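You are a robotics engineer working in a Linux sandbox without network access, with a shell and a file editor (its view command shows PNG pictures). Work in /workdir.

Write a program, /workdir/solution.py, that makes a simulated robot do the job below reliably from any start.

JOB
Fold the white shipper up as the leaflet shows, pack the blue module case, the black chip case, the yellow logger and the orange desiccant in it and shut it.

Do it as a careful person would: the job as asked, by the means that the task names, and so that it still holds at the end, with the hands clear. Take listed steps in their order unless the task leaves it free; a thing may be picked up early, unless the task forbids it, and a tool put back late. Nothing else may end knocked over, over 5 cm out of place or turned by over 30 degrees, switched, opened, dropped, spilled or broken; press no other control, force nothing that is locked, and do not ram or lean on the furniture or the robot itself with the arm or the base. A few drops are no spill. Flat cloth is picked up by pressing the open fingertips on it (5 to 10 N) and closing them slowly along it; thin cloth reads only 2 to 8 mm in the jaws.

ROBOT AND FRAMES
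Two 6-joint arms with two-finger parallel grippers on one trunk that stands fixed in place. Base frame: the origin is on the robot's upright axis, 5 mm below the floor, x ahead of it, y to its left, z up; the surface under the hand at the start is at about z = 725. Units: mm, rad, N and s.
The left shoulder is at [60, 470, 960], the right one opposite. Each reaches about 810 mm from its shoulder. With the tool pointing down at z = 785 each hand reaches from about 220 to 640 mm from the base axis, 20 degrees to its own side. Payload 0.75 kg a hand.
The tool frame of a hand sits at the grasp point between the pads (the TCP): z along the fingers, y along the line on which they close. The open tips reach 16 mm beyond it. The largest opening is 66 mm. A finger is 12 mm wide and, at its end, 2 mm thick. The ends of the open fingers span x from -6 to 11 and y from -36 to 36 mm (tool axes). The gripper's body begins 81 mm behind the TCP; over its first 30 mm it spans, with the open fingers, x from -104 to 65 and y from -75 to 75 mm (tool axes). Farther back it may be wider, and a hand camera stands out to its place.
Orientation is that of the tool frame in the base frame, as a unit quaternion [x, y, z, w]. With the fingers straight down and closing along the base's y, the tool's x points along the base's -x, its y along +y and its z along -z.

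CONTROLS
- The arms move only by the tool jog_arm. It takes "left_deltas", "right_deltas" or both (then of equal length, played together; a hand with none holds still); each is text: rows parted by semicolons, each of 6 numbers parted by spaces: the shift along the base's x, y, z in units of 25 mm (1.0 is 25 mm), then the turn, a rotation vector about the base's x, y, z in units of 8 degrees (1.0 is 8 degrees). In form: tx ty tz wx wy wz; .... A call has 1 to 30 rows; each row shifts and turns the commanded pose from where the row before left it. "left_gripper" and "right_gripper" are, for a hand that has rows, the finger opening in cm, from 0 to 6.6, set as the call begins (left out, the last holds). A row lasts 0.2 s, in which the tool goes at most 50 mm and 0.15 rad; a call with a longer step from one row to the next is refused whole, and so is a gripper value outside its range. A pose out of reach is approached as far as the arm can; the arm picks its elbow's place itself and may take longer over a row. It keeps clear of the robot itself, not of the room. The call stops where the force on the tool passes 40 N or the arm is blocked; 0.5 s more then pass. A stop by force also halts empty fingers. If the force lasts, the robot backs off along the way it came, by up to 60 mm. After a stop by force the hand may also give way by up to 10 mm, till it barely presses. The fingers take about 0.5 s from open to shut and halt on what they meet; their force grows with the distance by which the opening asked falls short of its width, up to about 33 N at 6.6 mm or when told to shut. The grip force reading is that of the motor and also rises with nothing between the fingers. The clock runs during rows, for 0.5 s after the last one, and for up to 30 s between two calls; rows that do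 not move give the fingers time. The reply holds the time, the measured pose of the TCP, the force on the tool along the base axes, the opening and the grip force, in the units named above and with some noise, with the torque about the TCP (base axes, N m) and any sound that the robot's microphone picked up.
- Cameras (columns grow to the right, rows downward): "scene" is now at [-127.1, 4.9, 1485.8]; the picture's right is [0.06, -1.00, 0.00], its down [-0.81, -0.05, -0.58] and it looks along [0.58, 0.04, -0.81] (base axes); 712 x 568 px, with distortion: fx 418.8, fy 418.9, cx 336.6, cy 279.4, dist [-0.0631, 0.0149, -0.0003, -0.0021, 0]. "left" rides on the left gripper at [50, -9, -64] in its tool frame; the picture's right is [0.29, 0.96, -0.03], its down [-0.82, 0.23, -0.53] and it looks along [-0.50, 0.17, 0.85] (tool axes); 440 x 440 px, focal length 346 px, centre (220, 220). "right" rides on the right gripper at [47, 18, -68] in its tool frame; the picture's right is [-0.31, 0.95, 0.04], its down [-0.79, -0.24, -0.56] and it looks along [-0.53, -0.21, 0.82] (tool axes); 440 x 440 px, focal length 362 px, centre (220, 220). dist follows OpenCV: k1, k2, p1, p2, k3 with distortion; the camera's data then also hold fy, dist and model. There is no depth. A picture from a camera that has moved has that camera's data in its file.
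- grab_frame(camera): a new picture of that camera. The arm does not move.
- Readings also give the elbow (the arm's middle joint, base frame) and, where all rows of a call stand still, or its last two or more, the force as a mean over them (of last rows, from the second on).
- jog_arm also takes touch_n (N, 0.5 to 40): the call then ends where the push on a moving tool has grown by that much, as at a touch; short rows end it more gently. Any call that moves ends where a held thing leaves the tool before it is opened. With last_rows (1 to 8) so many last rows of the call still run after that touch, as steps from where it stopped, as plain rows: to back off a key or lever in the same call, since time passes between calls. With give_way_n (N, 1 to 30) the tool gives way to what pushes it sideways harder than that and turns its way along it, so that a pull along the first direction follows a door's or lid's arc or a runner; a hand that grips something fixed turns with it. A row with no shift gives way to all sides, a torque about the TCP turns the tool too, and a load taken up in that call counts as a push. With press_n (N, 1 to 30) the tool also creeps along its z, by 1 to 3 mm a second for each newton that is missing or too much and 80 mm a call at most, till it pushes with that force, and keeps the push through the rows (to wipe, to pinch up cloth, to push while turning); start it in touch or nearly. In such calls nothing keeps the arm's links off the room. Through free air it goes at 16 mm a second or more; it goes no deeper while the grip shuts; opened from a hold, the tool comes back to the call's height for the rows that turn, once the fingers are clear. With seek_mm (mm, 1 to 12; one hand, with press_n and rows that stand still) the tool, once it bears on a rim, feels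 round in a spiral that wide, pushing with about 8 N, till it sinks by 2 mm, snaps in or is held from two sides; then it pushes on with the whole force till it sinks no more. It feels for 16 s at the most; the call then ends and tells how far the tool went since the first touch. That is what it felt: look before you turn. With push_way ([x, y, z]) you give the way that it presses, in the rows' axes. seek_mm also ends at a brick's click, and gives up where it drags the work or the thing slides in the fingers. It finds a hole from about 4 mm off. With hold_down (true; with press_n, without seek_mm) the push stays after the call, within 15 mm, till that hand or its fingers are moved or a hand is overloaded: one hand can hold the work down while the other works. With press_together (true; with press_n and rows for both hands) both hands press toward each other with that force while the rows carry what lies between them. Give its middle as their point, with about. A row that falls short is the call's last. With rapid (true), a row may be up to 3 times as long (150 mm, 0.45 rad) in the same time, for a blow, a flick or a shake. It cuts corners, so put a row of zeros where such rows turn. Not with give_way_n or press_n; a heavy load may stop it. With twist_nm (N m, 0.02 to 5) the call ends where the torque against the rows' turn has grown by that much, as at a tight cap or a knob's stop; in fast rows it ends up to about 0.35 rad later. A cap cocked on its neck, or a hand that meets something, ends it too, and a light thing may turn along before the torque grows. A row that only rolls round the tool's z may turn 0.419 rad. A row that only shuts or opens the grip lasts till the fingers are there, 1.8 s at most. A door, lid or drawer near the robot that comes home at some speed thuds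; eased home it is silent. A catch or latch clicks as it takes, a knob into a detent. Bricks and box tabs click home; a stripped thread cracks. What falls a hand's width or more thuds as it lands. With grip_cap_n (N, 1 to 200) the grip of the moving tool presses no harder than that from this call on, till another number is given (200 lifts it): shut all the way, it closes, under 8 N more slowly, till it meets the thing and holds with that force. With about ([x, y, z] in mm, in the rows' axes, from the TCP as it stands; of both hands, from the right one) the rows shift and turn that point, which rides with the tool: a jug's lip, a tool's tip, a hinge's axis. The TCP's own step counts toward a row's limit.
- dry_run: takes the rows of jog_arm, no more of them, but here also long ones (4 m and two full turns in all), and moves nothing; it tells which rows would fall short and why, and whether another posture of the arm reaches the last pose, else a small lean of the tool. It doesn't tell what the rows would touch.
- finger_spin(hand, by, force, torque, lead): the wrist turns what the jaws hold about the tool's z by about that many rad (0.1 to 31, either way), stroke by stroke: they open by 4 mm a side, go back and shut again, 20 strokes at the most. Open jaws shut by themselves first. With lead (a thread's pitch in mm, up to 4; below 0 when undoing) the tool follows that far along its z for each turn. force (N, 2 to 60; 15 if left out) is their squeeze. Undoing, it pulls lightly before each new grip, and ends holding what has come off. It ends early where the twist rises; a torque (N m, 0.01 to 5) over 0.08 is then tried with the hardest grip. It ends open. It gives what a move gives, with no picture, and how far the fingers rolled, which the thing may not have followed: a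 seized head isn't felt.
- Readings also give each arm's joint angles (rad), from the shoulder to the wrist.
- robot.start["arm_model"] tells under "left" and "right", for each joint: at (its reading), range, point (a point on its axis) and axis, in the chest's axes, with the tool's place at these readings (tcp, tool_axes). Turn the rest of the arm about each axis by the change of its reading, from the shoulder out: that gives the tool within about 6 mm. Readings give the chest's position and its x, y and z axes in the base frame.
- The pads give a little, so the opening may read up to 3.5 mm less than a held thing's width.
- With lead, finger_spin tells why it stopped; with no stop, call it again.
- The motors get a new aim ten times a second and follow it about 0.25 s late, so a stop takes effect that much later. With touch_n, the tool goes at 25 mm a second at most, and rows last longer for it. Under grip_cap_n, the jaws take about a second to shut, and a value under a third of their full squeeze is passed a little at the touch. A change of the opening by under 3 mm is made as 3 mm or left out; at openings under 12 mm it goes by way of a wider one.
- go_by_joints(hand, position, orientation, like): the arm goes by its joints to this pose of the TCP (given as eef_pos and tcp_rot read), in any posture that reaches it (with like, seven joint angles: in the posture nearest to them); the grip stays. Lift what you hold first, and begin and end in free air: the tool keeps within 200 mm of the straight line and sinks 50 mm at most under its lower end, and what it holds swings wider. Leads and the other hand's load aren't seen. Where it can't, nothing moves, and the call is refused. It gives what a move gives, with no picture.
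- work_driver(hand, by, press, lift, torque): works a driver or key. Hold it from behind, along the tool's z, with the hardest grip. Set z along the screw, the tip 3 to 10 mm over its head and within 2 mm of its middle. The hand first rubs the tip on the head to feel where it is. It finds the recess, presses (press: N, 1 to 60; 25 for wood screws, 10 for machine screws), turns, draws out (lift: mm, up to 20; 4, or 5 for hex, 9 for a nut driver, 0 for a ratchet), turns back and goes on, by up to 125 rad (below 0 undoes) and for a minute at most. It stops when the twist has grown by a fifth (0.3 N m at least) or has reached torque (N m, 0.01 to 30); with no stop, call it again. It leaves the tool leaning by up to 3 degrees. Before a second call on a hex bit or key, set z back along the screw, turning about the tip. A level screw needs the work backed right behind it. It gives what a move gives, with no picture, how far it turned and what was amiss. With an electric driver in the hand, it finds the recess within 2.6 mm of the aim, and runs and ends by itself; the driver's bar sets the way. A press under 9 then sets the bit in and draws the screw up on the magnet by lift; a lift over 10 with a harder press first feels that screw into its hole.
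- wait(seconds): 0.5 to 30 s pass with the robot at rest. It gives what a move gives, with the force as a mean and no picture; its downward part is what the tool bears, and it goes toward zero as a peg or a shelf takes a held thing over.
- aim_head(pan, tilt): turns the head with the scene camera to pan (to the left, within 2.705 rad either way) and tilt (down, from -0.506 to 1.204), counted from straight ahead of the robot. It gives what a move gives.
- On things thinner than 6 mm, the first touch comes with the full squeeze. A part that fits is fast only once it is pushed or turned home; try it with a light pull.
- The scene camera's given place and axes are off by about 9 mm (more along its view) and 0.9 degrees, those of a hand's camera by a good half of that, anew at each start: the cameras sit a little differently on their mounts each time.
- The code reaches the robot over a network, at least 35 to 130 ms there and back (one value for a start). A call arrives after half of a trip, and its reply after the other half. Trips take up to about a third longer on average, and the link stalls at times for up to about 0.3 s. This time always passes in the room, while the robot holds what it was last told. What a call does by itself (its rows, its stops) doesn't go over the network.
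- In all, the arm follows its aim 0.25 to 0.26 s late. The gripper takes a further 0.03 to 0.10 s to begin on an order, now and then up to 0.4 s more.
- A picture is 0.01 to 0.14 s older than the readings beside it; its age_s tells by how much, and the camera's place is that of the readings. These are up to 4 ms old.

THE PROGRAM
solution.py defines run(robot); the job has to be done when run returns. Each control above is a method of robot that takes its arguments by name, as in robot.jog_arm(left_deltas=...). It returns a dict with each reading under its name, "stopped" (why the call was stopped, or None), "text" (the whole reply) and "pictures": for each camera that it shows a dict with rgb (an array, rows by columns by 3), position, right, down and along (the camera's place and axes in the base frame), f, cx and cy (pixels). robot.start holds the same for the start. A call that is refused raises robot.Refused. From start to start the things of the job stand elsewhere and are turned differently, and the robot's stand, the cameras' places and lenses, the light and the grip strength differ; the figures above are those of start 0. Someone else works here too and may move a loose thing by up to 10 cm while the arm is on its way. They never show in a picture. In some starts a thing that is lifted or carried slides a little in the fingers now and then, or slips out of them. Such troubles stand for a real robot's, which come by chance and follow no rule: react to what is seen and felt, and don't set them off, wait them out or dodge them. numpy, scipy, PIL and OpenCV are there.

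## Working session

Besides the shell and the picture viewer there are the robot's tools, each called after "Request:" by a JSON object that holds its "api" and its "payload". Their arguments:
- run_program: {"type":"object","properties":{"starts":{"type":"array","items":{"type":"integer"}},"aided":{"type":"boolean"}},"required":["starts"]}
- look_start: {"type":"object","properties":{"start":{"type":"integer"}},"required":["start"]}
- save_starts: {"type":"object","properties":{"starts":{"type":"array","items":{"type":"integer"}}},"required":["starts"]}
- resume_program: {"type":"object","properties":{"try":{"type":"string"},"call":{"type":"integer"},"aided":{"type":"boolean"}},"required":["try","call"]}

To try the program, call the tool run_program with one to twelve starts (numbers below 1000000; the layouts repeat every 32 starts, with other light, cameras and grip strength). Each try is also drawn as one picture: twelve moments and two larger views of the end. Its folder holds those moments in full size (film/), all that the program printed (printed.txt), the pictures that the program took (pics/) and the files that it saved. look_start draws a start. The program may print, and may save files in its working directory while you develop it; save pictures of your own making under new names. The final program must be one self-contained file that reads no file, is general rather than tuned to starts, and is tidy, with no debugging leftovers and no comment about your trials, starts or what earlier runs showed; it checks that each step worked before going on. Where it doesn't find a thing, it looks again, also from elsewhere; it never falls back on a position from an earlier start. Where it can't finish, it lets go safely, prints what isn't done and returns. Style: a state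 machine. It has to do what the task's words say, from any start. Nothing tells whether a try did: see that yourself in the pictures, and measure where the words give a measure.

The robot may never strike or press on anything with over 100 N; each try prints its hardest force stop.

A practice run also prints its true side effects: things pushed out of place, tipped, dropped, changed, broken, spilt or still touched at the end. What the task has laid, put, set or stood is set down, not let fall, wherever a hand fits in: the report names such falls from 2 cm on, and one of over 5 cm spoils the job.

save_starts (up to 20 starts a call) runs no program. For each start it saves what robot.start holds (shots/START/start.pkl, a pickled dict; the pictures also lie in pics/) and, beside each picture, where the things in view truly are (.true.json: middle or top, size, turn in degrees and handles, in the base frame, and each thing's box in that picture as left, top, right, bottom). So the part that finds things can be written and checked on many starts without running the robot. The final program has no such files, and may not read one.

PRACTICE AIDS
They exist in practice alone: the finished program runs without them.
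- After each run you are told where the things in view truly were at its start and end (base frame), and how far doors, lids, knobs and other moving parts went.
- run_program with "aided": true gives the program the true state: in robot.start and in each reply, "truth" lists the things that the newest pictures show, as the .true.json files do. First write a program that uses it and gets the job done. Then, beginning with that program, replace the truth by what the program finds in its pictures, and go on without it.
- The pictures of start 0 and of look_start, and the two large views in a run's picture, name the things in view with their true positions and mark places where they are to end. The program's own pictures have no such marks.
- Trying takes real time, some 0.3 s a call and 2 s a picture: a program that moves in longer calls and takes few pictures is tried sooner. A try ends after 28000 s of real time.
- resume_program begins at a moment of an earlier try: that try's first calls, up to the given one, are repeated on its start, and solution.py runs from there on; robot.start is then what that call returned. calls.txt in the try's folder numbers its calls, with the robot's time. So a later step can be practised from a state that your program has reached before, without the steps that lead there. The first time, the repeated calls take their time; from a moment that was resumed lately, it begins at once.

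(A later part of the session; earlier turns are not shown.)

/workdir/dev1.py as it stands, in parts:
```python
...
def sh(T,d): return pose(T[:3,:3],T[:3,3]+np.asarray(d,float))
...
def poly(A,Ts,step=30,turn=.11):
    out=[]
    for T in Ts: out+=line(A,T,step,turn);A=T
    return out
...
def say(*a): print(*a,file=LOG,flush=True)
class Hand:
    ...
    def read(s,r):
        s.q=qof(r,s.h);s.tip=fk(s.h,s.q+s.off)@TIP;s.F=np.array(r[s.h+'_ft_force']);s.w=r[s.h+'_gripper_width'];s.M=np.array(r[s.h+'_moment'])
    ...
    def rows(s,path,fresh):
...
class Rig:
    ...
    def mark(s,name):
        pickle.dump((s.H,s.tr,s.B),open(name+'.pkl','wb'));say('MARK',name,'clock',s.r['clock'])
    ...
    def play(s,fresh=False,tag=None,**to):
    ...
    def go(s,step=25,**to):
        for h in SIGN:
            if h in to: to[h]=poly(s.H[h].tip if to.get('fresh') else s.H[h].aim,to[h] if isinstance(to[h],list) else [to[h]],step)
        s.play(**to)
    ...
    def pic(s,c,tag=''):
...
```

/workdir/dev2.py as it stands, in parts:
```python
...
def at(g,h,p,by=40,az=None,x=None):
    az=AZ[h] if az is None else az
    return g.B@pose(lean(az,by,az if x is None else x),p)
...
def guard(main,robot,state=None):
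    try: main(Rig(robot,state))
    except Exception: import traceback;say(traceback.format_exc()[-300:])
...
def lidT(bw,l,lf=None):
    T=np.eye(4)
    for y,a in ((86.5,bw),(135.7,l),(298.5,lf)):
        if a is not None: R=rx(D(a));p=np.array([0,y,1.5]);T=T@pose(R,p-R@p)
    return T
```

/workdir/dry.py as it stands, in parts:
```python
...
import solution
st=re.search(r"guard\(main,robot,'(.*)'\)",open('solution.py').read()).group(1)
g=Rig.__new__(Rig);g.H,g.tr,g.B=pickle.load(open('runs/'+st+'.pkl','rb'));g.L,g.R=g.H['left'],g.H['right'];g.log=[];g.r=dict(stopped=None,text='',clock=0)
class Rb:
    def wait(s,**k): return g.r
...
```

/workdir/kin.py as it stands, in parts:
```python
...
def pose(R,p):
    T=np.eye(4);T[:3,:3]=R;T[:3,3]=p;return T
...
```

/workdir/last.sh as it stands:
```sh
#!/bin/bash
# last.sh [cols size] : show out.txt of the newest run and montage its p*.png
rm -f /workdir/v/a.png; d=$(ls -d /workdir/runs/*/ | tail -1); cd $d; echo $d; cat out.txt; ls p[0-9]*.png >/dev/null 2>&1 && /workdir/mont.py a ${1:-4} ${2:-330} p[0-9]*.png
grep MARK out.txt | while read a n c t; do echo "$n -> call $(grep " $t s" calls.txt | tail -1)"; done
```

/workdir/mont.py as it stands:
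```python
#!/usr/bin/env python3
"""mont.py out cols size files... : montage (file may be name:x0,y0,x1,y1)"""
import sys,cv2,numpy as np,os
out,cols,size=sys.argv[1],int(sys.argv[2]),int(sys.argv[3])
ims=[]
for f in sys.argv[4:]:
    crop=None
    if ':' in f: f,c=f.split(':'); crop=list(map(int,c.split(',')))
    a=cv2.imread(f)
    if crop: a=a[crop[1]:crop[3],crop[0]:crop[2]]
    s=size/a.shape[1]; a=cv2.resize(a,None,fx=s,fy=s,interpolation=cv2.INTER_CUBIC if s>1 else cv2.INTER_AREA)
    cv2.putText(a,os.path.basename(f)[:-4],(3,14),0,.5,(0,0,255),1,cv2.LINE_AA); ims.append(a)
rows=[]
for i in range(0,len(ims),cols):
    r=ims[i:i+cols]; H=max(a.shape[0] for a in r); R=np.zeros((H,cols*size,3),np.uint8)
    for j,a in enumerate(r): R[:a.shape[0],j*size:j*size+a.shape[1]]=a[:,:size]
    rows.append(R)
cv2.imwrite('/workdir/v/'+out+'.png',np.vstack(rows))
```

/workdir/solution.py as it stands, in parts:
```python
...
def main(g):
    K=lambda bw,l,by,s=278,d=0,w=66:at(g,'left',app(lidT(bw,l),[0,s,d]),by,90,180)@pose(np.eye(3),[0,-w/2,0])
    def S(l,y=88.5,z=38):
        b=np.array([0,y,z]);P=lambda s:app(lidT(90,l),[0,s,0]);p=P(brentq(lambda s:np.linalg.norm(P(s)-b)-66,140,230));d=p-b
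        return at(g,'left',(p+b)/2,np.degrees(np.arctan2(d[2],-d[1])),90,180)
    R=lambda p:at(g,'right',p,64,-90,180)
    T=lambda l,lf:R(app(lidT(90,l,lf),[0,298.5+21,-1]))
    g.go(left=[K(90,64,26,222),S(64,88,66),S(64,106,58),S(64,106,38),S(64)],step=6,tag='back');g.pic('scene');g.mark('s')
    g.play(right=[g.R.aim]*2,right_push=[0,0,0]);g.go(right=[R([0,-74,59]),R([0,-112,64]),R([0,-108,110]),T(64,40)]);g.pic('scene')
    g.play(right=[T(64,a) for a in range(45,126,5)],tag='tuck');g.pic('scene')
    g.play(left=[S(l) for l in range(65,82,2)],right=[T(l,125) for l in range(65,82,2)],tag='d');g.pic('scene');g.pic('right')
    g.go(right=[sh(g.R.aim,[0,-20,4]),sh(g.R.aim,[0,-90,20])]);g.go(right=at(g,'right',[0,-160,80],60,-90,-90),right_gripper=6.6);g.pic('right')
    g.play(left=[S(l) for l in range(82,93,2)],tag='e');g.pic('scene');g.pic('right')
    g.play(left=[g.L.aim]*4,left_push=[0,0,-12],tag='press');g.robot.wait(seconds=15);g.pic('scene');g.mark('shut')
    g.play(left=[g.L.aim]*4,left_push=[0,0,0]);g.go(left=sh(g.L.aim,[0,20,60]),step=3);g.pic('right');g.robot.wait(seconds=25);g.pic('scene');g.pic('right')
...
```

```bash
cd /workdir && ./last.sh 4 300
```

```text
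/workdir/runs/055_start7/
  !! stopped in row 26 (left hand): the force on the tool passed its limit at 40 N (the readings are from after the stop); the commanded pose is now the measured one []
back l aim [ 0.  62.  57.6] err [-10.3 -71.8  74.2] F [ 2. -1.  3.] w 65.7
   pic 1 s  [407.0, -53.0, 717.0] 1.0 0 bw=82.8 fw=89.4 iw=86.9 llw=87.5 ls=89.7 l=60.6 lf=62.8 rlw=87.6 rs=89.7 wt=92.3
MARK s clock 626.9
   pic 2 s  [407.0, -53.0, 717.0] 1.0 0 bw=83.1 fw=89.4 iw=86.9 llw=87.5 ls=89.7 l=60.5 lf=62.8 rlw=87.6 rs=89.7 wt=92.3
tuck r aim [  0.  -59.  100.9] err [3.2 0.8 6.1] F [-5. -4.  2.] w 0.0
   pic 3 s  [407.0, -53.0, 717.0] 1.0 0 bw=83.1 fw=89.4 iw=86.9 llw=87.5 ls=89.7 l=60.4 lf=62.8 rlw=87.6 rs=89.7 wt=92.3
^^^^^^^^^^^^^^^^^^^^^^^^^^^^^^^^^^^^^^^^^^^^^^^
           ~~~~~~~~~~~~^^
Refused: row 1 steps farther than a row can; nothing moved

s -> call 270 626.9 s jog_arm
```

View /workdir/v/a.png

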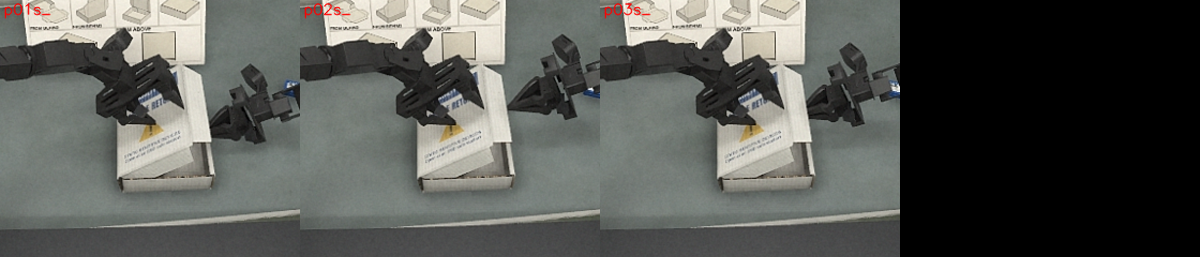

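```bash
cd /workdir && python3 - <<'E'
s=open('solution.py').read()
open('sol_d.py','w').write(s)
a=s.index("    g.go(left=[K(90,64,26,222)");b=s.index("def run")
s=s[:a]+"""    for P in [K(90,64,26,222),K(90,64,26,195),K(90,64,26,170),K(90,64,26,150),S(64,88,66)]:
        g.go(left=P,step=6,tag='back');g.pic('scene');say(np.degrees(g.L.q),g.R.F)
        if g.r['stopped']: break
    g.pic('right');g.pic('left')
"""+s[b:]
open('solution.py','w').write(s)
E
python3 dry.py
```

```text
dry ok
```

Request:
{"api": "resume_program", "payload": {"try": "053_start7", "call": 268, "aided": true}}

```text
start 7: the program ran to its end; ended at 630 s after 12 calls; force stops 0; side effects: shipper lid is still touched; shipper roll is still touched; picture: runs/056_start7/film.png
truly, at the start (base frame, mm): white shipper middle [443.0, -56.0, 717.0], turned 11.0 degrees; blue module case middle [545.0, -388.0, 723.0], turned -109.0 degrees; white shipper inside top [443.0, -55.0, 718.0], turned 11.0 degrees; black chip case middle [335.0, 446.0, 724.0], turned 71.0 degrees; yellow logger middle [459.0, -474.0, 724.0], turned 98.0 degrees; orange desiccant middle [458.0, 402.0, 724.0], turned -28.0 degrees; white shipper left front ear middle [340.0, -190.0, 717.0], turned to -0.0 degrees (shut 90.0, open 0.0); white shipper front wall middle [463.0, -166.0, 717.0], turned to -0.0 degrees (shut 90.0, open 0.0); white shipper wall top middle [469.0, -193.0, 717.0], turned to -0.0 degrees (shut 90.0, open 0.0); white shipper inner wall middle [474.0, -220.0, 717.0], turned to -0.0 degrees (shut 90.0, open 0.0); white shipper left side middle [319.0, -80.0, 717.0], turned to 0.0 degrees (shut 90.0, open 0.0); white shipper lid middle [403.0, 157.0, 717.0], turned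 to 0.0 degrees (shut 90.0, open 0.0); white shipper lid flap middle [384.0, 257.0, 717.0], turned to 0.0 degrees (shut 90.0, open 0.0); white shipper left lid wing middle [288.0, 139.0, 717.0], turned to 0.0 degrees (shut 90.0, open 0.0); white shipper back wall middle [422.0, 53.0, 717.0], turned to -0.0 degrees (shut 90.0, open 0.0); white shipper right lid wing middle [516.0, 182.0, 717.0], turned to 0.0 degrees (shut 90.0, open 0.0)
truly, at the end (base frame, mm): white shipper middle [407.0, -54.0, 717.0], turned 1.0 degrees; blue module case middle [545.0, -388.0, 723.0], turned -109.0 degrees; white shipper inside top [407.0, -52.0, 718.0], turned 1.0 degrees; black chip case middle [335.0, 446.0, 724.0], turned 71.0 degrees; yellow logger middle [459.0, -474.0, 724.0], turned 98.0 degrees; orange desiccant middle [458.0, 402.0, 724.0], turned -28.0 degrees; white shipper wall top middle [408.0, -137.0, 766.0], turned to 93.3 degrees (shut 90.0, open 0.0); white shipper front wall middle [408.0, -141.0, 741.0], turned to 89.5 degrees (shut 90.0, open 0.0); white shipper inner wall middle [407.0, -134.0, 741.0], turned to 86.8 degrees (shut 90.0, open 0.0); white shipper lid middle [407.0, -40.0, 802.0], turned to 64.0 degrees (shut 90.0, open 0.0); white shipper lid flap middle [407.0, -130.0, 826.0], turned to 62.7 degrees (shut 90.0, open 0.0); white shipper back wall middle [406.0, 33.0, 741.0], turned to 89.7 degrees (shut 90.0, open 0.0); white shipper right back ear middle [480.0, 30.0, 741.0], turned to 90.2 degrees (shut 90.0, open 0.0); white shipper left lid wing middle [309.0, -53.0, 786.0], turned to 87.6 degrees (shut 90.0, open 0.0); white shipper right lid wing middle [505.0, -51.0, 786.0], turned to 87.6 degrees (shut 90.0, open 0.0); white shipper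 left side middle [305.0, -55.0, 741.0], turned to 89.7 degrees (shut 90.0, open 0.0)
truly, parts that move: white shipper left front ear turns from 90 (shut) to 0 (open) degrees: -0 at the start, -0 to -0 on the way, -0 at the end; white shipper front wall turns from 90 (shut) to 0 (open) degrees: -0 at the start, -0 to 90 on the way, 89.5 at the end; white shipper wall top turns from 90 (shut) to 0 (open) degrees: -0 at the start, -0 to 93.3 on the way, 93.3 at the end; white shipper inner wall turns from 90 (shut) to 0 (open) degrees: -0 at the start, -0 to 86.8 on the way, 86.8 at the end; white shipper left side turns from 90 (shut) to 0 (open) degrees: 0 at the start, 0 to 89.7 on the way, 89.7 at the end; white shipper lid turns from 90 (shut) to 0 (open) degrees: 0 at the start, 0 to 64.1 on the way, 64 at the end; white shipper lid flap turns from 90 (shut) to 0 (open) degrees: 0 at the start, 0 to 63.1 on the way, 62.7 at the end; white shipper left lid wing turns from 90 (shut) to 0 (open) degrees: 0 at the start, 0 to 87.6 on the way, 87.6 at the end
```

```bash
cd /workdir && ./last.sh 4 300
```

```text
/workdir/runs/056_start7/
back l aim [  0.  -20.1 104.3] err [ 2.4 -1.9  4.1] F [ 10. -13.  -1.] w 65.8
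   pic 1 s  [407.0, -54.0, 717.0] 1.0 0 bw=90.5 fw=89.5 iw=86.8 llw=87.6 ls=89.7 l=62.1 lf=62.8 rlw=87.6 rs=89.7 wt=93.3
[55.1 53.5 51.5 11.4 53.9 45.9] [ 1.3  0.8 29.3]
back l aim [ 0.   4.2 92.5] err [ 3.  -3.7  4.6] F [  8. -12.  -2.] w 65.8
   pic 2 s  [407.0, -54.0, 717.0] 1.0 0 bw=90.5 fw=89.5 iw=86.8 llw=87.6 l=61.9 lf=62.8 rbe=90.2 rlw=87.6 rs=89.7 wt=93.3
[53.5 49.6 61.6 14.3 48.1 40.7] [ 1.4  0.9 27.9]
back l aim [ 0.  26.7 81.6] err [ 4.3 -4.3  5.8] F [ 7. -9. -2.] w 65.8
   pic 3 s  [407.0, -54.0, 717.0] 1.0 0 bw=90.4 fw=89.5 iw=86.8 llw=87.6 l=61.6 lf=62.7 rbe=90.2 rlw=87.6 rs=89.7 wt=93.3
[52.1 47.  68.7 16.  44.4 37.1] [ 1.6  0.5 28.9]
back l aim [ 0.  44.6 72.8] err [ 3.7 -3.5  4.9] F [ 6. -9. -1.] w 65.9
   pic 4 s  [407.0, -54.0, 717.0] 1.0 0 bw=90.0 fw=89.5 iw=86.8 llw=87.6 l=61.4 lf=62.7 rbe=90.2 rlw=87.6 rs=89.7 wt=93.3
[50.9 45.1 74.4 17.8 41.3 33.7] [ 0.9  0.5 27.1]
back l aim [ 0.  56.1 74.4] err [ 1.8 -1.4  0.9] F [-6.  8.  3.] w 65.9
   pic 5 s  [407.0, -54.0, 717.0] 1.0 0 bw=89.7 fw=89.5 iw=86.8 llw=87.6 ls=89.7 l=64.0 lf=62.7 rbe=90.2 rlw=87.6 wt=93.3
[52.7 47.8 66.4  4.5 53.6 45.8] [ 0.7  0.7 28.6]
   pic 6 r  [407.0, -54.0, 717.0] 1.0 0 bw=89.7 fw=89.5 iw=86.8 llw=87.6 ls=89.7 l=64.0 lf=62.7 rbe=90.2 rlw=87.6 wt=93.3
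   pic 7 l  [407.0, -54.0, 717.0] 1.0 0 bw=89.7 fw=89.5 iw=86.8 llw=87.6 ls=89.7 l=64.0 lf=62.7 rbe=90.2 rlw=87.6 wt=93.3
```

```bash
cd /workdir && cat > t1.py <<'E'
from dev2 import *
from scipy.optimize import brentq
g=Rig.__new__(Rig);g.H,g.tr,g.B=pickle.load(open('runs/053_start7/c.pkl','rb'));g.L=g.H['left']
K=lambda bw,l,by,s=278,d=0,w=66:at(g,'left',app(lidT(bw,l),[0,s,d]),by,90,180)@pose(np.eye(3),[0,-w/2,0])
def S(l,y=88.5,z=38):
    b=np.array([0,y,z]);P=lambda s:app(lidT(90,l),[0,s,0]);p=P(brentq(lambda s:np.linalg.norm(P(s)-b)-66,140,230));d=p-b
    return at(g,'left',(p+b)/2,np.degrees(np.arctan2(d[2],-d[1])),90,180)
P=poly(g.L.aim,[K(90,64,26,222),S(64,88,66),S(64,106,58),S(64,106,38),S(64)],6)
g.L.rows(P,False)
for i in range(20,len(P)): print(i+2,np.degrees(g.L.qc[i+1]),app(inv(g.B)@P[i],[0,33,0])[1:],app(inv(g.B)@P[i],[0,-33,0])[1:])
E
python3 t1.py; tail -9 runs/055_start7/calls.txt | head -4
```

```text
22 [53.1 46.6 63.1  5.9 54.2 45.7] [71.3 71.1] [ 8.2 90.5]
23 [52.9 46.3 64.   5.3 54.2 45.7] [76.9 69.4] [13.5 87.9]
24 [52.7 46.  64.9  4.7 54.3 45.8] [82.4 67.7] [18.8 85.4]
25 [52.6 45.7 65.8  4.2 53.9 45.4] [88. 66.] [24.2 82.8]
26 [52.3 45.3 67.1  4.2 53.2 45. ] [92.5 64. ] [28.6 80.6]
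27 [52.  44.8 68.3  4.2 52.6 44.6] [97. 62.] [33.1 78.4]
28 [51.8 44.4 69.5  4.7 52.  44.2] [101.5  60. ] [37.5 76.3]
29 [51.5 44.  70.7  4.8 51.3 43.8] [106.  58.] [42.  74.1]
30 [50.  42.2 76.5 11.2 44.4 37.5] [106.3  51.2] [44.  73.1]
31 [48.6 41.  81.5 19.5 38.5 29.1] [106.3  44.6] [46.2 72. ]
32 [47.1 40.4 85.8 30.3 33.8 18. ] [106.  38.] [48.7 70.8]
33 [46.9 42.4 86.3 34.7 32.8 14.1] [100.2  38. ] [44.3 73. ]
34 [46.7 42.6 86.7 39.3 32.   9.9] [94.4 38. ] [39.8 75.1]
35 [46.6 42.9 87.  44.1 31.4  5.5] [88.5 38. ] [35.5 77.3]
268 619.6 s jog_arm
269 625.3 s jog_arm
270 626.9 s jog_arm
271 627.0 s grab_frame
```

```bash
cd /workdir && sed 's/K(90,64,26,222),/K(90,64,35,200),K(90,64,26,195),/' sol_d.py > solution.py && python3 dry.py
```

```text
dry ok
```

Request:
{"api": "resume_program", "payload": {"try": "053_start7", "call": 268, "aided": true}}

```text
start 7: the program ran to its end; ended at 697 s after 26 calls; force stops 0; side effects: shipper lid is still touched; picture: runs/057_start7/film.png
truly, at the start (base frame, mm): white shipper middle [443.0, -56.0, 717.0], turned 11.0 degrees; blue module case middle [545.0, -388.0, 723.0], turned -109.0 degrees; white shipper inside top [443.0, -55.0, 718.0], turned 11.0 degrees; black chip case middle [335.0, 446.0, 724.0], turned 71.0 degrees; yellow logger middle [459.0, -474.0, 724.0], turned 98.0 degrees; orange desiccant middle [458.0, 402.0, 724.0], turned -28.0 degrees; white shipper left front ear middle [340.0, -190.0, 717.0], turned to -0.0 degrees (shut 90.0, open 0.0); white shipper front wall middle [463.0, -166.0, 717.0], turned to -0.0 degrees (shut 90.0, open 0.0); white shipper wall top middle [469.0, -193.0, 717.0], turned to -0.0 degrees (shut 90.0, open 0.0); white shipper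 inner wall middle [474.0, -220.0, 717.0], turned to -0.0 degrees (shut 90.0, open 0.0); white shipper left side middle [319.0, -80.0, 717.0], turned to 0.0 degrees (shut 90.0, open 0.0); white shipper lid middle [403.0, 157.0, 717.0], turned to 0.0 degrees (shut 90.0, open 0.0); white shipper lid flap middle [384.0, 257.0, 717.0], turned to 0.0 degrees (shut 90.0, open 0.0); white shipper left lid wing middle [288.0, 139.0, 717.0], turned to 0.0 degrees (shut 90.0, open 0.0); white shipper back wall middle [422.0, 53.0, 717.0], turned to -0.0 degrees (shut 90.0, open 0.0); white shipper right lid wing middle [516.0, 182.0, 717.0], turned to 0.0 degrees (shut 90.0, open 0.0)
truly, at the end (base frame, mm): white shipper middle [408.0, -63.0, 717.0], turned 1.0 degrees; blue module case middle [545.0, -388.0, 723.0], turned -109.0 degrees; black chip case middle [335.0, 446.0, 724.0], turned 71.0 degrees; yellow logger middle [459.0, -474.0, 724.0], turned 98.0 degrees; orange desiccant middle [458.0, 402.0, 724.0], turned -28.0 degrees; white shipper lid middle [407.0, -13.0, 827.0], turned to 57.5 degrees (shut 90.0, open 0.0); white shipper wall top middle [409.0, -147.0, 766.0], turned to 92.1 degrees (shut 90.0, open 0.0); white shipper back wall middle [406.0, 31.0, 740.0], turned to 71.7 degrees (shut 90.0, open 0.0); white shipper front wall middle [409.0, -150.0, 741.0], turned to 89.4 degrees (shut 90.0, open 0.0); white shipper inner wall middle [409.0, -143.0, 741.0], turned to 87.1 degrees (shut 90.0, open 0.0); white shipper right lid wing middle [505.0, -28.0, 817.0], turned to 87.8 degrees (shut 90.0, open 0.0); white shipper left lid wing middle [309.0, -31.0, 817.0], turned to 86.5 degrees (shut 90.0, open 0.0); white shipper right back ear middle [480.0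, 22.0, 741.0], turned to 89.0 degrees (shut 90.0, open 0.0); white shipper left back ear middle [332.0, 19.0, 741.0], turned to 88.4 degrees (shut 90.0, open 0.0); white shipper lid flap middle [408.0, -84.0, 894.0], turned to 37.8 degrees (shut 90.0, open 0.0); white shipper right side middle [509.0, -61.0, 741.0], turned to 89.6 degrees (shut 90.0, open 0.0)
truly, parts that move: white shipper left front ear turns from 90 (shut) to 0 (open) degrees: -0 at the start, -0 to -0 on the way, -0 at the end; white shipper front wall turns from 90 (shut) to 0 (open) degrees: -0 at the start, -0 to 90 on the way, 89.4 at the end; white shipper wall top turns from 90 (shut) to 0 (open) degrees: -0 at the start, -0 to 93.3 on the way, 92.1 at the end; white shipper inner wall turns from 90 (shut) to 0 (open) degrees: -0 at the start, -0 to 87.1 on the way, 87.1 at the end; white shipper left side turns from 90 (shut) to 0 (open) degrees: 0 at the start, 0 to 89.7 on the way, 89.6 at the end; white shipper lid turns from 90 (shut) to 0 (open) degrees: 0 at the start, 0 to 87.4 on the way, 57.5 at the end; white shipper lid flap turns from 90 (shut) to 0 (open) degrees: 0 at the start, 0 to 92.6 on the way, 37.8 at the end; white shipper left lid wing turns from 90 (shut) to 0 (open) degrees: 0 at the start, 0 to 87.8 on the way, 86.5 at the end
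```

```bash
cd /workdir && ./last.sh 4 300
```

```text
/workdir/runs/057_start7/
back l aim [ 0.  62.  57.6] err [4.8 0.9 0. ] F [ 1. -1.  3.] w 65.7
   pic 1 s  [407.0, -54.0, 717.0] 1.0 0 bw=90.5 fw=89.5 iw=86.8 llw=87.6 l=62.3 lf=62.6 rbe=90.2 rlw=87.6 rs=89.7 wt=93.3
MARK s clock 628.3
   pic 2 s  [407.0, -54.0, 717.0] 1.0 0 bw=90.5 fw=89.4 iw=86.9 llw=87.6 l=62.1 lf=62.6 rbe=90.2 rlw=87.6 rs=89.7 wt=92.3
tuck r aim [  0.  -59.  100.9] err [ 4.6 -6.4 -2.2] F [-4. -7.  4.] w 0.0
   pic 3 s  [411.0, -47.0, 717.0] 1.0 0 bw=89.5 fw=89.4 iw=86.9 llw=87.6 l=66.4 lf=91.5 rbe=90.2 rlw=87.6 rs=89.7 wt=92.3
d l aim [ 0.  57.7 49.8] err [9.4 3.3 6.9] F [-8. 14. 10.] w 65.2
d r aim [  0.  -67.3  56.2] err [ 4.9 -8.4 -2.5] F [-4. -7.  4.] w 0.0
   pic 4 s  [412.0, -47.0, 717.0] 1.0 0 bw=90.5 fw=89.6 iw=87.0 llw=87.7 l=74.8 lf=92.4 rbe=90.2 rlw=87.7 rs=89.7 wt=92.2
   pic 5 r  [412.0, -47.0, 717.0] 1.0 0 bw=90.5 fw=89.8 iw=87.0 llw=87.7 ls=89.7 l=74.8 lf=92.6 wt=92.2
   pic 6 r  [408.0, -49.0, 717.0] 1.0 0 bw=90.5 fw=89.4 iw=87.0 llw=87.7 ls=89.7 l=79.6 lf=63.0 rs=89.7 wt=92.1
e l aim [ 0.  56.1 44. ] err [ 5.7 -1.3  7.7] F [-6. 10.  9.] w 65.5
   pic 7 s  [409.0, -52.0, 717.0] 1.0 0 bw=90.5 fw=89.4 llw=87.8 ls=89.7 l=85.4 lf=43.2 rs=89.7 wt=92.1
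   pic 8 r  [409.0, -52.0, 717.0] 1.0 0 bw=90.5 fw=89.4 llw=87.8 ls=89.7 l=85.4 lf=43.1 wt=92.1
press l aim [ 0.  56.1 44. ] err [ 5.8 -2.4  6.9] F [ 2.  0. 17.] w 65.9
   pic 9 s  [409.0, -53.0, 717.0] 1.0 0 bw=90.5 fw=89.4 llw=87.8 ls=89.7 l=87.4 lf=20.7 wt=92.1
MARK shut clock 649.0
   pic 10 r  bw=71.7 fw=89.4 lbe=88.4 llw=86.5 ls=89.7 l=57.5 lf=37.8 rbe=89.0 rlw=87.8 rs=89.6 wt=92.1
   pic 11 s  [408.0, -63.0, 717.0] 1.0 0 bw=71.7 fw=89.4 iw=87.1 lbe=88.4 llw=86.5 l=57.5 lf=37.8 rbe=89.0 rlw=87.8 rs=89.6 wt=92.1
   pic 12 r  [408.0, -63.0, 717.0] 1.0 0 bw=71.7 fw=89.4 iw=87.1 lbe=88.4 llw=86.5 l=57.5 lf=37.8 rbe=89.0 rlw=87.8 rs=89.6 wt=92.1
s -> call 270 628.3 s jog_arm
shut -> call 286 649.0 s jog_arm
```

View /workdir/v/a.png

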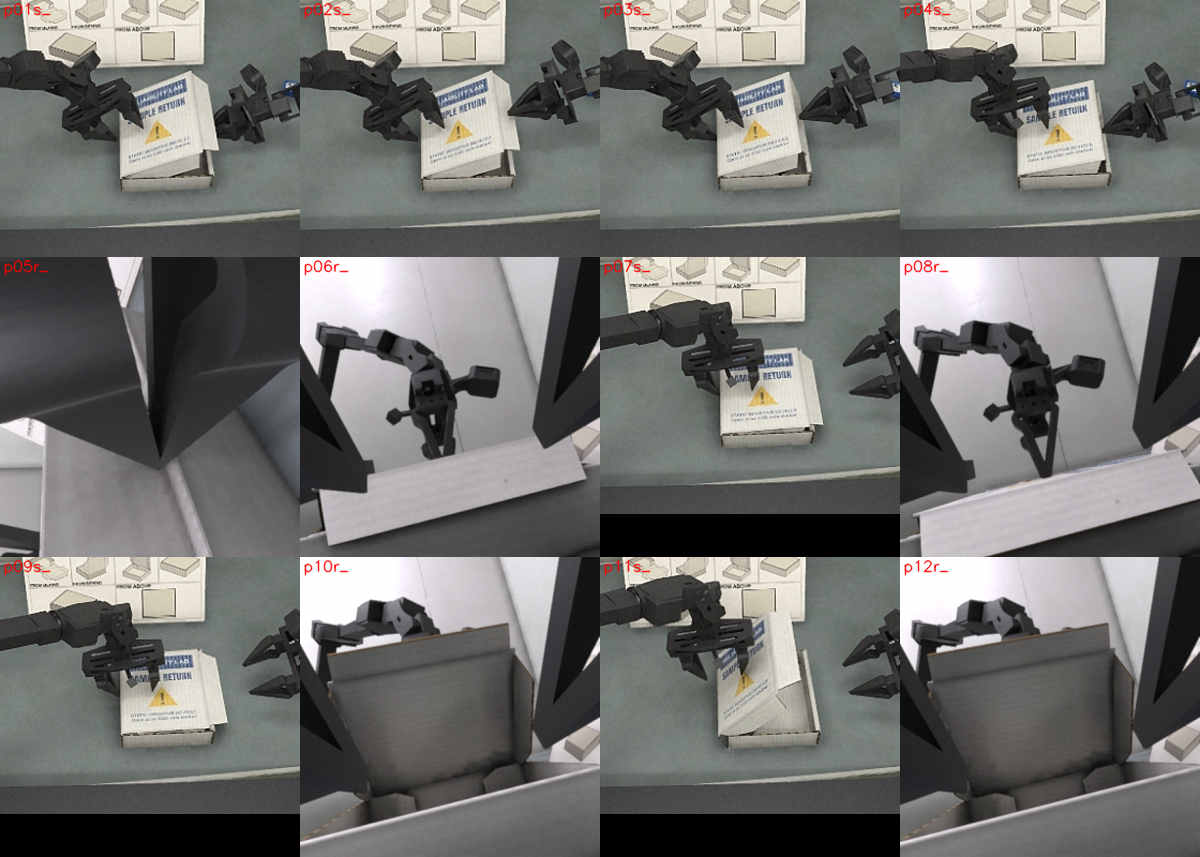

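```bash
cd /workdir && python3 - <<'E'
s=open('solution.py').read()
a=s.index("    g.go(left=[K(90,64,35,200)");b=s.index("    g.play(right=[g.R.aim]*2")
s=s[:a]+s[b:]
s=s.replace("tag='tuck')","left=[g.L.aim],left_push=[0,-9,0],right_push=[0,9,0],tag='tuck')").replace('053_start7/c','057_start7/s')
s=s.replace("g.go(right=[sh(g.R.aim,[0,-20,4]),sh(g.R.aim,[0,-90,20])])","g.play(left=[g.L.aim]*3,right=[g.R.aim],left_push=[0,0,0],right_push=[0,0,0]);g.go(right=[sh(g.R.aim,[0,-20,4]),sh(g.R.aim,[0,-90,20])])")
open('solution.py','w').write(s)
E
python3 dry.py
```

```text
dry ok
```

Request:
{"api": "resume_program", "payload": {"try": "057_start7", "call": 270, "aided": true}}

```text
start 7: the program ran to its end; ended at 698 s after 24 calls; force stops 0; side effects: shipper lid is still touched; picture: runs/058_start7/film.png
truly, at the start (base frame, mm): white shipper middle [443.0, -56.0, 717.0], turned 11.0 degrees; blue module case middle [545.0, -388.0, 723.0], turned -109.0 degrees; white shipper inside top [443.0, -55.0, 718.0], turned 11.0 degrees; black chip case middle [335.0, 446.0, 724.0], turned 71.0 degrees; yellow logger middle [459.0, -474.0, 724.0], turned 98.0 degrees; orange desiccant middle [458.0, 402.0, 724.0], turned -28.0 degrees; white shipper left front ear middle [340.0, -190.0, 717.0], turned to -0.0 degrees (shut 90.0, open 0.0); white shipper front wall middle [463.0, -166.0, 717.0], turned to -0.0 degrees (shut 90.0, open 0.0); white shipper wall top middle [469.0, -193.0, 717.0], turned to -0.0 degrees (shut 90.0, open 0.0); white shipper inner wall middle [474.0, -220.0, 717.0], turned to -0.0 degrees (shut 90.0, open 0.0); white shipper left side middle [319.0, -80.0, 717.0], turned to 0.0 degrees (shut 90.0, open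 0.0); white shipper lid middle [403.0, 157.0, 717.0], turned to 0.0 degrees (shut 90.0, open 0.0); white shipper lid flap middle [384.0, 257.0, 717.0], turned to 0.0 degrees (shut 90.0, open 0.0); white shipper left lid wing middle [288.0, 139.0, 717.0], turned to 0.0 degrees (shut 90.0, open 0.0); white shipper back wall middle [422.0, 53.0, 717.0], turned to -0.0 degrees (shut 90.0, open 0.0); white shipper right lid wing middle [516.0, 182.0, 717.0], turned to 0.0 degrees (shut 90.0, open 0.0)
truly, at the end (base frame, mm): white shipper middle [407.0, -73.0, 717.0], turned 1.0 degrees; blue module case middle [545.0, -388.0, 723.0], turned -109.0 degrees; black chip case middle [335.0, 446.0, 724.0], turned 71.0 degrees; yellow logger middle [459.0, -474.0, 724.0], turned 98.0 degrees; orange desiccant middle [458.0, 402.0, 724.0], turned -28.0 degrees; white shipper lid middle [405.0, -14.0, 829.0], turned to 57.6 degrees (shut 90.0, open 0.0); white shipper wall top middle [409.0, -157.0, 766.0], turned to 92.2 degrees (shut 90.0, open 0.0); white shipper front wall middle [409.0, -160.0, 741.0], turned to 89.4 degrees (shut 90.0, open 0.0); white shipper back wall middle [404.0, 23.0, 740.0], turned to 67.1 degrees (shut 90.0, open 0.0); white shipper inner wall middle [409.0, -153.0, 741.0], turned to 86.9 degrees (shut 90.0, open 0.0); white shipper right lid wing middle [503.0, -29.0, 821.0], turned to 87.8 degrees (shut 90.0, open 0.0); white shipper left lid wing middle [307.0, -34.0, 821.0], turned to 86.5 degrees (shut 90.0, open 0.0); white shipper right back ear middle [479.0, 13.0, 741.0], turned to 89.0 degrees (shut 90.0, open 0.0); white shipper left back ear middle [330.0, 9.0, 741.0], turned to 88.3 degrees (shut 90.0, open 0.0); white shipper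 lid flap middle [407.0, -80.0, 901.0], turned to 42.7 degrees (shut 90.0, open 0.0); white shipper right side middle [508.0, -70.0, 741.0], turned to 89.6 degrees (shut 90.0, open 0.0)
truly, parts that move: white shipper left front ear turns from 90 (shut) to 0 (open) degrees: -0 at the start, -0 to -0 on the way, -0 at the end; white shipper front wall turns from 90 (shut) to 0 (open) degrees: -0 at the start, -0 to 90 on the way, 89.4 at the end; white shipper wall top turns from 90 (shut) to 0 (open) degrees: -0 at the start, -0 to 93.3 on the way, 92.2 at the end; white shipper inner wall turns from 90 (shut) to 0 (open) degrees: -0 at the start, -0 to 86.9 on the way, 86.9 at the end; white shipper left side turns from 90 (shut) to 0 (open) degrees: 0 at the start, 0 to 89.7 on the way, 89.6 at the end; white shipper lid turns from 90 (shut) to 0 (open) degrees: 0 at the start, 0 to 87.4 on the way, 57.6 at the end; white shipper lid flap turns from 90 (shut) to 0 (open) degrees: 0 at the start, 0 to 135.4 on the way, 42.7 at the end; white shipper left lid wing turns from 90 (shut) to 0 (open) degrees: 0 at the start, 0 to 87.8 on the way, 86.5 at the end
```

```bash
cd /workdir && ./last.sh 4 300
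```

```text
/workdir/runs/058_start7/
   pic 1 s  [407.0, -55.0, 717.0] 1.0 0 bw=90.5 fw=89.4 iw=86.9 llw=87.6 l=61.9 lf=62.6 rbe=90.2 rlw=87.6 rs=89.7 wt=92.3
tuck r aim [  0.  -59.  100.9] err [-3.7  3.5 -0.1] F [-4. -7.  2.] w 0.0
tuck l aim [ 0.  62.  57.6] err [ 4.4 -3.1  2.3] F [-1.  7.  5.] w 65.9
   pic 2 s  [407.0, -52.0, 717.0] 1.0 0 bw=90.1 fw=89.4 iw=86.9 llw=87.6 l=63.2 lf=130.2 rbe=90.2 rlw=87.6 rs=89.7 wt=92.3
d l aim [ 0.  57.7 49.8] err [ -1.6 -14.5  11. ] F [-3. 10.  3.] w 65.7
d r aim [  0.  -67.3  56.2] err [-7.3 10.   3.4] F [-5. -4.  3.] w 0.0
   pic 3 s  [403.0, -64.0, 717.0] 1.0 0 bw=90.5 fw=89.4 iw=86.9 llw=87.7 ls=89.7 l=70.8 lf=135.4 rbe=90.1 rlw=87.7 wt=92.3
   pic 4 r  [403.0, -64.0, 717.0] 1.0 0 bw=90.5 fw=89.4 iw=86.9 llw=87.7 ls=89.7 l=70.9 lf=135.4 rlw=87.7 rs=89.7 wt=92.3
   pic 5 r  [406.0, -62.0, 717.0] 2.0 0 bw=86.7 fw=89.4 iw=86.9 lbe=89.4 llw=87.7 l=78.4 lf=70.7 rbe=90.1 rlw=87.7 rs=89.7 wt=92.2
e l aim [ 0.  56.1 44. ] err [-0.  -5.5  8.4] F [-7.  9.  8.] w 65.8
   pic 6 s  bw=90.5 fw=89.4 lbe=90.0 llw=87.8 ls=89.7 l=84.2 lf=51.5 rbe=90.0 rlw=87.8 rs=89.7 wt=92.2
   pic 7 r  bw=90.5 fw=89.4 llw=87.8 ls=89.7 l=84.2 lf=51.4 wt=92.2
press l aim [ 0.  56.1 44. ] err [ 0.1 -5.1  5.8] F [ 2. -3. 18.] w 65.9
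   pic 8 s  bw=90.5 fw=89.4 llw=87.8 ls=89.7 l=87.4 lf=20.8 wt=92.2
MARK shut clock 649.9
   pic 9 r  bw=67.1 fw=89.4 lbe=88.3 llw=86.5 ls=89.6 l=57.6 lf=42.7 rbe=89.0 rlw=87.8 rs=89.6 wt=92.2
   pic 10 s  [407.0, -73.0, 717.0] 1.0 0 bw=67.1 fw=89.4 iw=86.9 lbe=88.3 llw=86.5 l=57.6 lf=42.7 rbe=89.0 rlw=87.8 rs=89.6 wt=92.2
   pic 11 r  [407.0, -73.0, 717.0] 1.0 0 bw=67.1 fw=89.4 iw=86.9 lbe=88.3 llw=86.5 l=57.6 lf=42.7 rbe=89.0 rlw=87.8 rs=89.6 wt=92.2
shut -> call 286 649.9 s jog_arm
```

View /workdir/v/a.png

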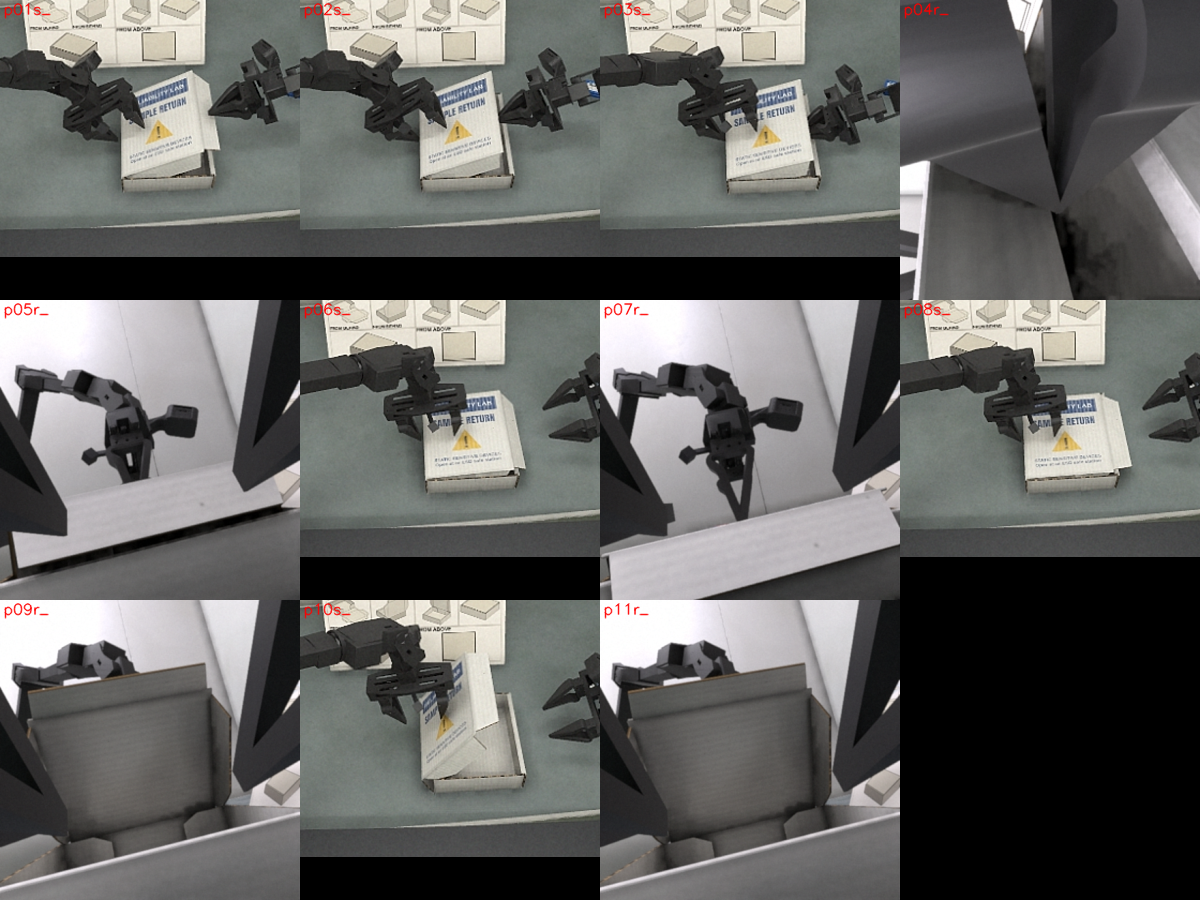

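```bash
cd /workdir && cat > solution.py <<'E'
import sys; sys.path.insert(0,'/workdir')
from dev2 import *
from scipy.optimize import brentq
def main(g):
    def S(l,y=88.5):
        b=np.array([0,y,38-(l-64)*.6]);P=lambda s:app(lidT(90,l),[0,s,0]);p=P(brentq(lambda s:np.linalg.norm(P(s)-b)-66,140,230));d=p-b
        return at(g,'left',(p+b)/2,np.degrees(np.arctan2(d[2],-d[1])),90,180)
    R=lambda p,by=64,w=0:at(g,'right',p,by,-90,180)@pose(np.eye(3),[0,-w/2,0])
    T=lambda l,lf:R(app(lidT(90,l,lf),[0,298.5+25,-1]),24,50)
    g.play(right=[g.R.aim]*2,right_push=[0,0,0]);g.go(right=[R([0,-74,59]),R([0,-125,64])]);g.go(right=[R([0,-115,110],24,50),T(64,45)],right_gripper=5);g.pic('scene')
    g.play(right=[T(64,a) for a in range(50,116,5)],left=[g.L.aim],left_push=[0,-7,0],right_push=[0,7,-2],tag='tuck');g.pic('scene');g.pic('right')
    g.play(left=[S(l) for l in range(65,82,2)],right=[T(l,180-l) for l in range(65,82,2)],tag='d');g.pic('scene');g.pic('right')
    g.play(left=[S(l) for l in range(82,93,2)],right=[g.R.aim],left_push=[0,0,-8],right_push=[0,0,0],tag='e');g.pic('right')
    g.go(right=[sh(g.R.aim,[0,-20,15]),sh(g.R.aim,[0,-90,30])]);g.go(right=at(g,'right',[0,-160,80],60,-90,-90),right_gripper=6.6);g.pic('right')
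    g.play(left=[g.L.aim]*4,left_push=[0,0,-20],tag='press');g.robot.wait(seconds=15);g.pic('scene');g.mark('shut')
    g.play(left=[g.L.aim]*4,left_push=[0,0,0]);g.go(left=sh(g.L.aim,[0,20,60]),step=3);g.pic('right');g.robot.wait(seconds=25);g.pic('scene');g.pic('right')
def run(robot): guard(main,robot,'057_start7/s')
E
python3 dry.py
```

```text
dry ok
```

Request:
{"api": "resume_program", "payload": {"try": "057_start7", "call": 270, "aided": true}}

```text
start 7: the program ran to its end; ended at 699 s after 24 calls; force stops 0; side effects: none; picture: runs/059_start7/film.png
truly, at the start (base frame, mm): white shipper middle [443.0, -56.0, 717.0], turned 11.0 degrees; blue module case middle [545.0, -388.0, 723.0], turned -109.0 degrees; white shipper inside top [443.0, -55.0, 718.0], turned 11.0 degrees; black chip case middle [335.0, 446.0, 724.0], turned 71.0 degrees; yellow logger middle [459.0, -474.0, 724.0], turned 98.0 degrees; orange desiccant middle [458.0, 402.0, 724.0], turned -28.0 degrees; white shipper left front ear middle [340.0, -190.0, 717.0], turned to -0.0 degrees (shut 90.0, open 0.0); white shipper front wall middle [463.0, -166.0, 717.0], turned to -0.0 degrees (shut 90.0, open 0.0); white shipper wall top middle [469.0, -193.0, 717.0], turned to -0.0 degrees (shut 90.0, open 0.0); white shipper inner wall middle [474.0, -220.0, 717.0], turned to -0.0 degrees (shut 90.0, open 0.0); white shipper left side middle [319.0, -80.0, 717.0], turned to 0.0 degrees (shut 90.0, open 0.0); white shipper lid middle [403.0, 157.0, 717.0], turned to 0.0 degrees (shut 90.0, open 0.0); white shipper lid flap middle [384.0, 257.0, 717.0], turned to 0.0 degrees (shut 90.0, open 0.0); white shipper left lid wing middle [288.0, 139.0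, 717.0], turned to 0.0 degrees (shut 90.0, open 0.0); white shipper back wall middle [422.0, 53.0, 717.0], turned to -0.0 degrees (shut 90.0, open 0.0); white shipper right lid wing middle [516.0, 182.0, 717.0], turned to 0.0 degrees (shut 90.0, open 0.0)
truly, at the end (base frame, mm): white shipper middle [407.0, -51.0, 717.0], turned 0.0 degrees; blue module case middle [545.0, -388.0, 723.0], turned -109.0 degrees; black chip case middle [335.0, 446.0, 724.0], turned 71.0 degrees; yellow logger middle [459.0, -474.0, 724.0], turned 98.0 degrees; orange desiccant middle [458.0, 402.0, 724.0], turned -28.0 degrees; white shipper back wall middle [406.0, 36.0, 741.0], turned to 87.8 degrees (shut 90.0, open 0.0); white shipper wall top middle [408.0, -135.0, 766.0], turned to 91.8 degrees (shut 90.0, open 0.0); white shipper lid middle [407.0, -45.0, 762.0], turned to 94.5 degrees (shut 90.0, open 0.0); white shipper front wall middle [408.0, -138.0, 741.0], turned to 89.4 degrees (shut 90.0, open 0.0); white shipper inner wall middle [408.0, -131.0, 742.0], turned to 87.4 degrees (shut 90.0, open 0.0); white shipper lid flap middle [408.0, -127.0, 739.0], turned to 85.2 degrees (shut 90.0, open 0.0); white shipper left lid wing middle [309.0, -48.0, 743.0], turned to 87.9 degrees (shut 90.0, open 0.0); white shipper right side middle [509.0, -51.0, 741.0], turned to 89.6 degrees (shut 90.0, open 0.0); white shipper left side middle [306.0, -52.0, 741.0], turned to 89.7 degrees (shut 90.0, open 0.0); shipper leaflet middle [739.0, 46.0, 848.0], turned -89.0 degrees
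truly, parts that move: white shipper left front ear turns from 90 (shut) to 0 (open) degrees: -0 at the start, -0 to -0 on the way, -0 at the end; white shipper front wall turns from 90 (shut) to 0 (open) degrees: -0 at the start, -0 to 90 on the way, 89.4 at the end; white shipper wall top turns from 90 (shut) to 0 (open) degrees: -0 at the start, -0 to 93.3 on the way, 91.8 at the end; white shipper inner wall turns from 90 (shut) to 0 (open) degrees: -0 at the start, -0 to 87.4 on the way, 87.4 at the end; white shipper left side turns from 90 (shut) to 0 (open) degrees: 0 at the start, 0 to 89.7 on the way, 89.7 at the end; white shipper lid turns from 90 (shut) to 0 (open) degrees: 0 at the start, 0 to 94.5 on the way, 94.5 at the end; white shipper lid flap turns from 90 (shut) to 0 (open) degrees: 0 at the start, 0 to 116.3 on the way, 85.2 at the end; white shipper left lid wing turns from 90 (shut) to 0 (open) degrees: 0 at the start, 0 to 87.9 on the way, 87.9 at the end
```

```bash
cd /workdir && ./last.sh 4 300
```

```text
/workdir/runs/059_start7/
   pic 1 s  [407.0, -55.0, 717.0] 1.0 0 bw=90.5 fw=89.4 iw=86.9 llw=87.6 l=61.9 lf=62.6 rbe=90.2 rlw=87.6 rs=89.7 wt=92.3
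tuck r aim [  0.  -85.6  86.9] err [ 0.9  2.6 -1.7] F [-5. -9.  4.] w 49.1
tuck l aim [ 0.  62.  57.6] err [ 5.3 -1.   0.4] F [-2.  7.  2.] w 65.9
   pic 2 s  [407.0, -51.0, 717.0] 0.0 0 bw=87.6 fw=89.4 iw=86.9 llw=87.6 l=67.4 lf=116.3 rbe=90.1 rlw=87.6 rs=89.7 wt=92.3
   pic 3 r  [407.0, -51.0, 717.0] 0.0 0 bw=87.6 fw=89.4 iw=86.9 llw=87.6 ls=89.7 l=67.4 lf=116.3 rlw=87.6 rs=89.7 wt=92.3
d l aim [ 0.  60.  44.4] err [ 8.5 -1.3  6. ] F [-6. 13.  7.] w 65.9
d r aim [  0.  -99.6  41. ] err [ 1.2  3.4 -1.3] F [ 0. -5.  4.] w 49.1
   pic 4 s  [408.0, -52.0, 717.0] 0.0 0 bw=86.7 fw=89.4 iw=86.9 llw=87.8 ls=89.7 l=84.9 lf=100.2 rlw=87.8 rs=89.7 wt=92.3
   pic 5 r  bw=86.7 fw=89.4 iw=86.9 llw=87.8 ls=89.7 l=84.9 lf=100.2 rs=89.7 wt=92.3
e l aim [ 0.  58.9 35.7] err [ 5.6  1.1 -0.1] F [-5.  6. 14.] w 65.9
e r aim [  0.  -99.6  41. ] err [ 1.1  0.8 -3.7] F [-1. -1.  1.] w 49.8
   pic 6 r  bw=88.2 fw=89.4 iw=87.4 llw=87.9 ls=89.7 l=94.1 lf=85.7 rs=89.7 wt=91.8
   pic 7 r  [407.0, -51.0, 717.0] 0.0 0 bw=88.5 fw=89.4 iw=87.4 llw=87.9 ls=89.7 l=93.8 lf=86.0 rs=89.7 wt=91.8
press l aim [ 0.  58.9 35.7] err [5.8 0.2 1.2] F [ 1.  1. 24.] w 65.9
   pic 8 s  [407.0, -51.0, 717.0] 0.0 0 bw=88.8 fw=89.4 iw=87.4 llw=87.9 ls=89.7 l=93.6 lf=86.4 rs=89.6 wt=91.8
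MARK shut clock 650.5
   pic 9 r  [407.0, -51.0, 717.0] 0.0 0 bw=87.8 fw=89.4 iw=87.4 llw=87.9 ls=89.7 l=94.5 lf=85.2 rs=89.6 wt=91.8
   pic 10 s  [407.0, -51.0, 717.0] 0.0 0 bw=87.8 fw=89.4 iw=87.4 llw=87.9 ls=89.7 l=94.5 lf=85.2 rs=89.6 wt=91.8
   pic 11 r  [407.0, -51.0, 717.0] 0.0 0 bw=87.8 fw=89.4 iw=87.4 llw=87.9 ls=89.7 l=94.5 lf=85.2 rs=89.6 wt=91.8
shut -> call 286 650.5 s jog_arm
```

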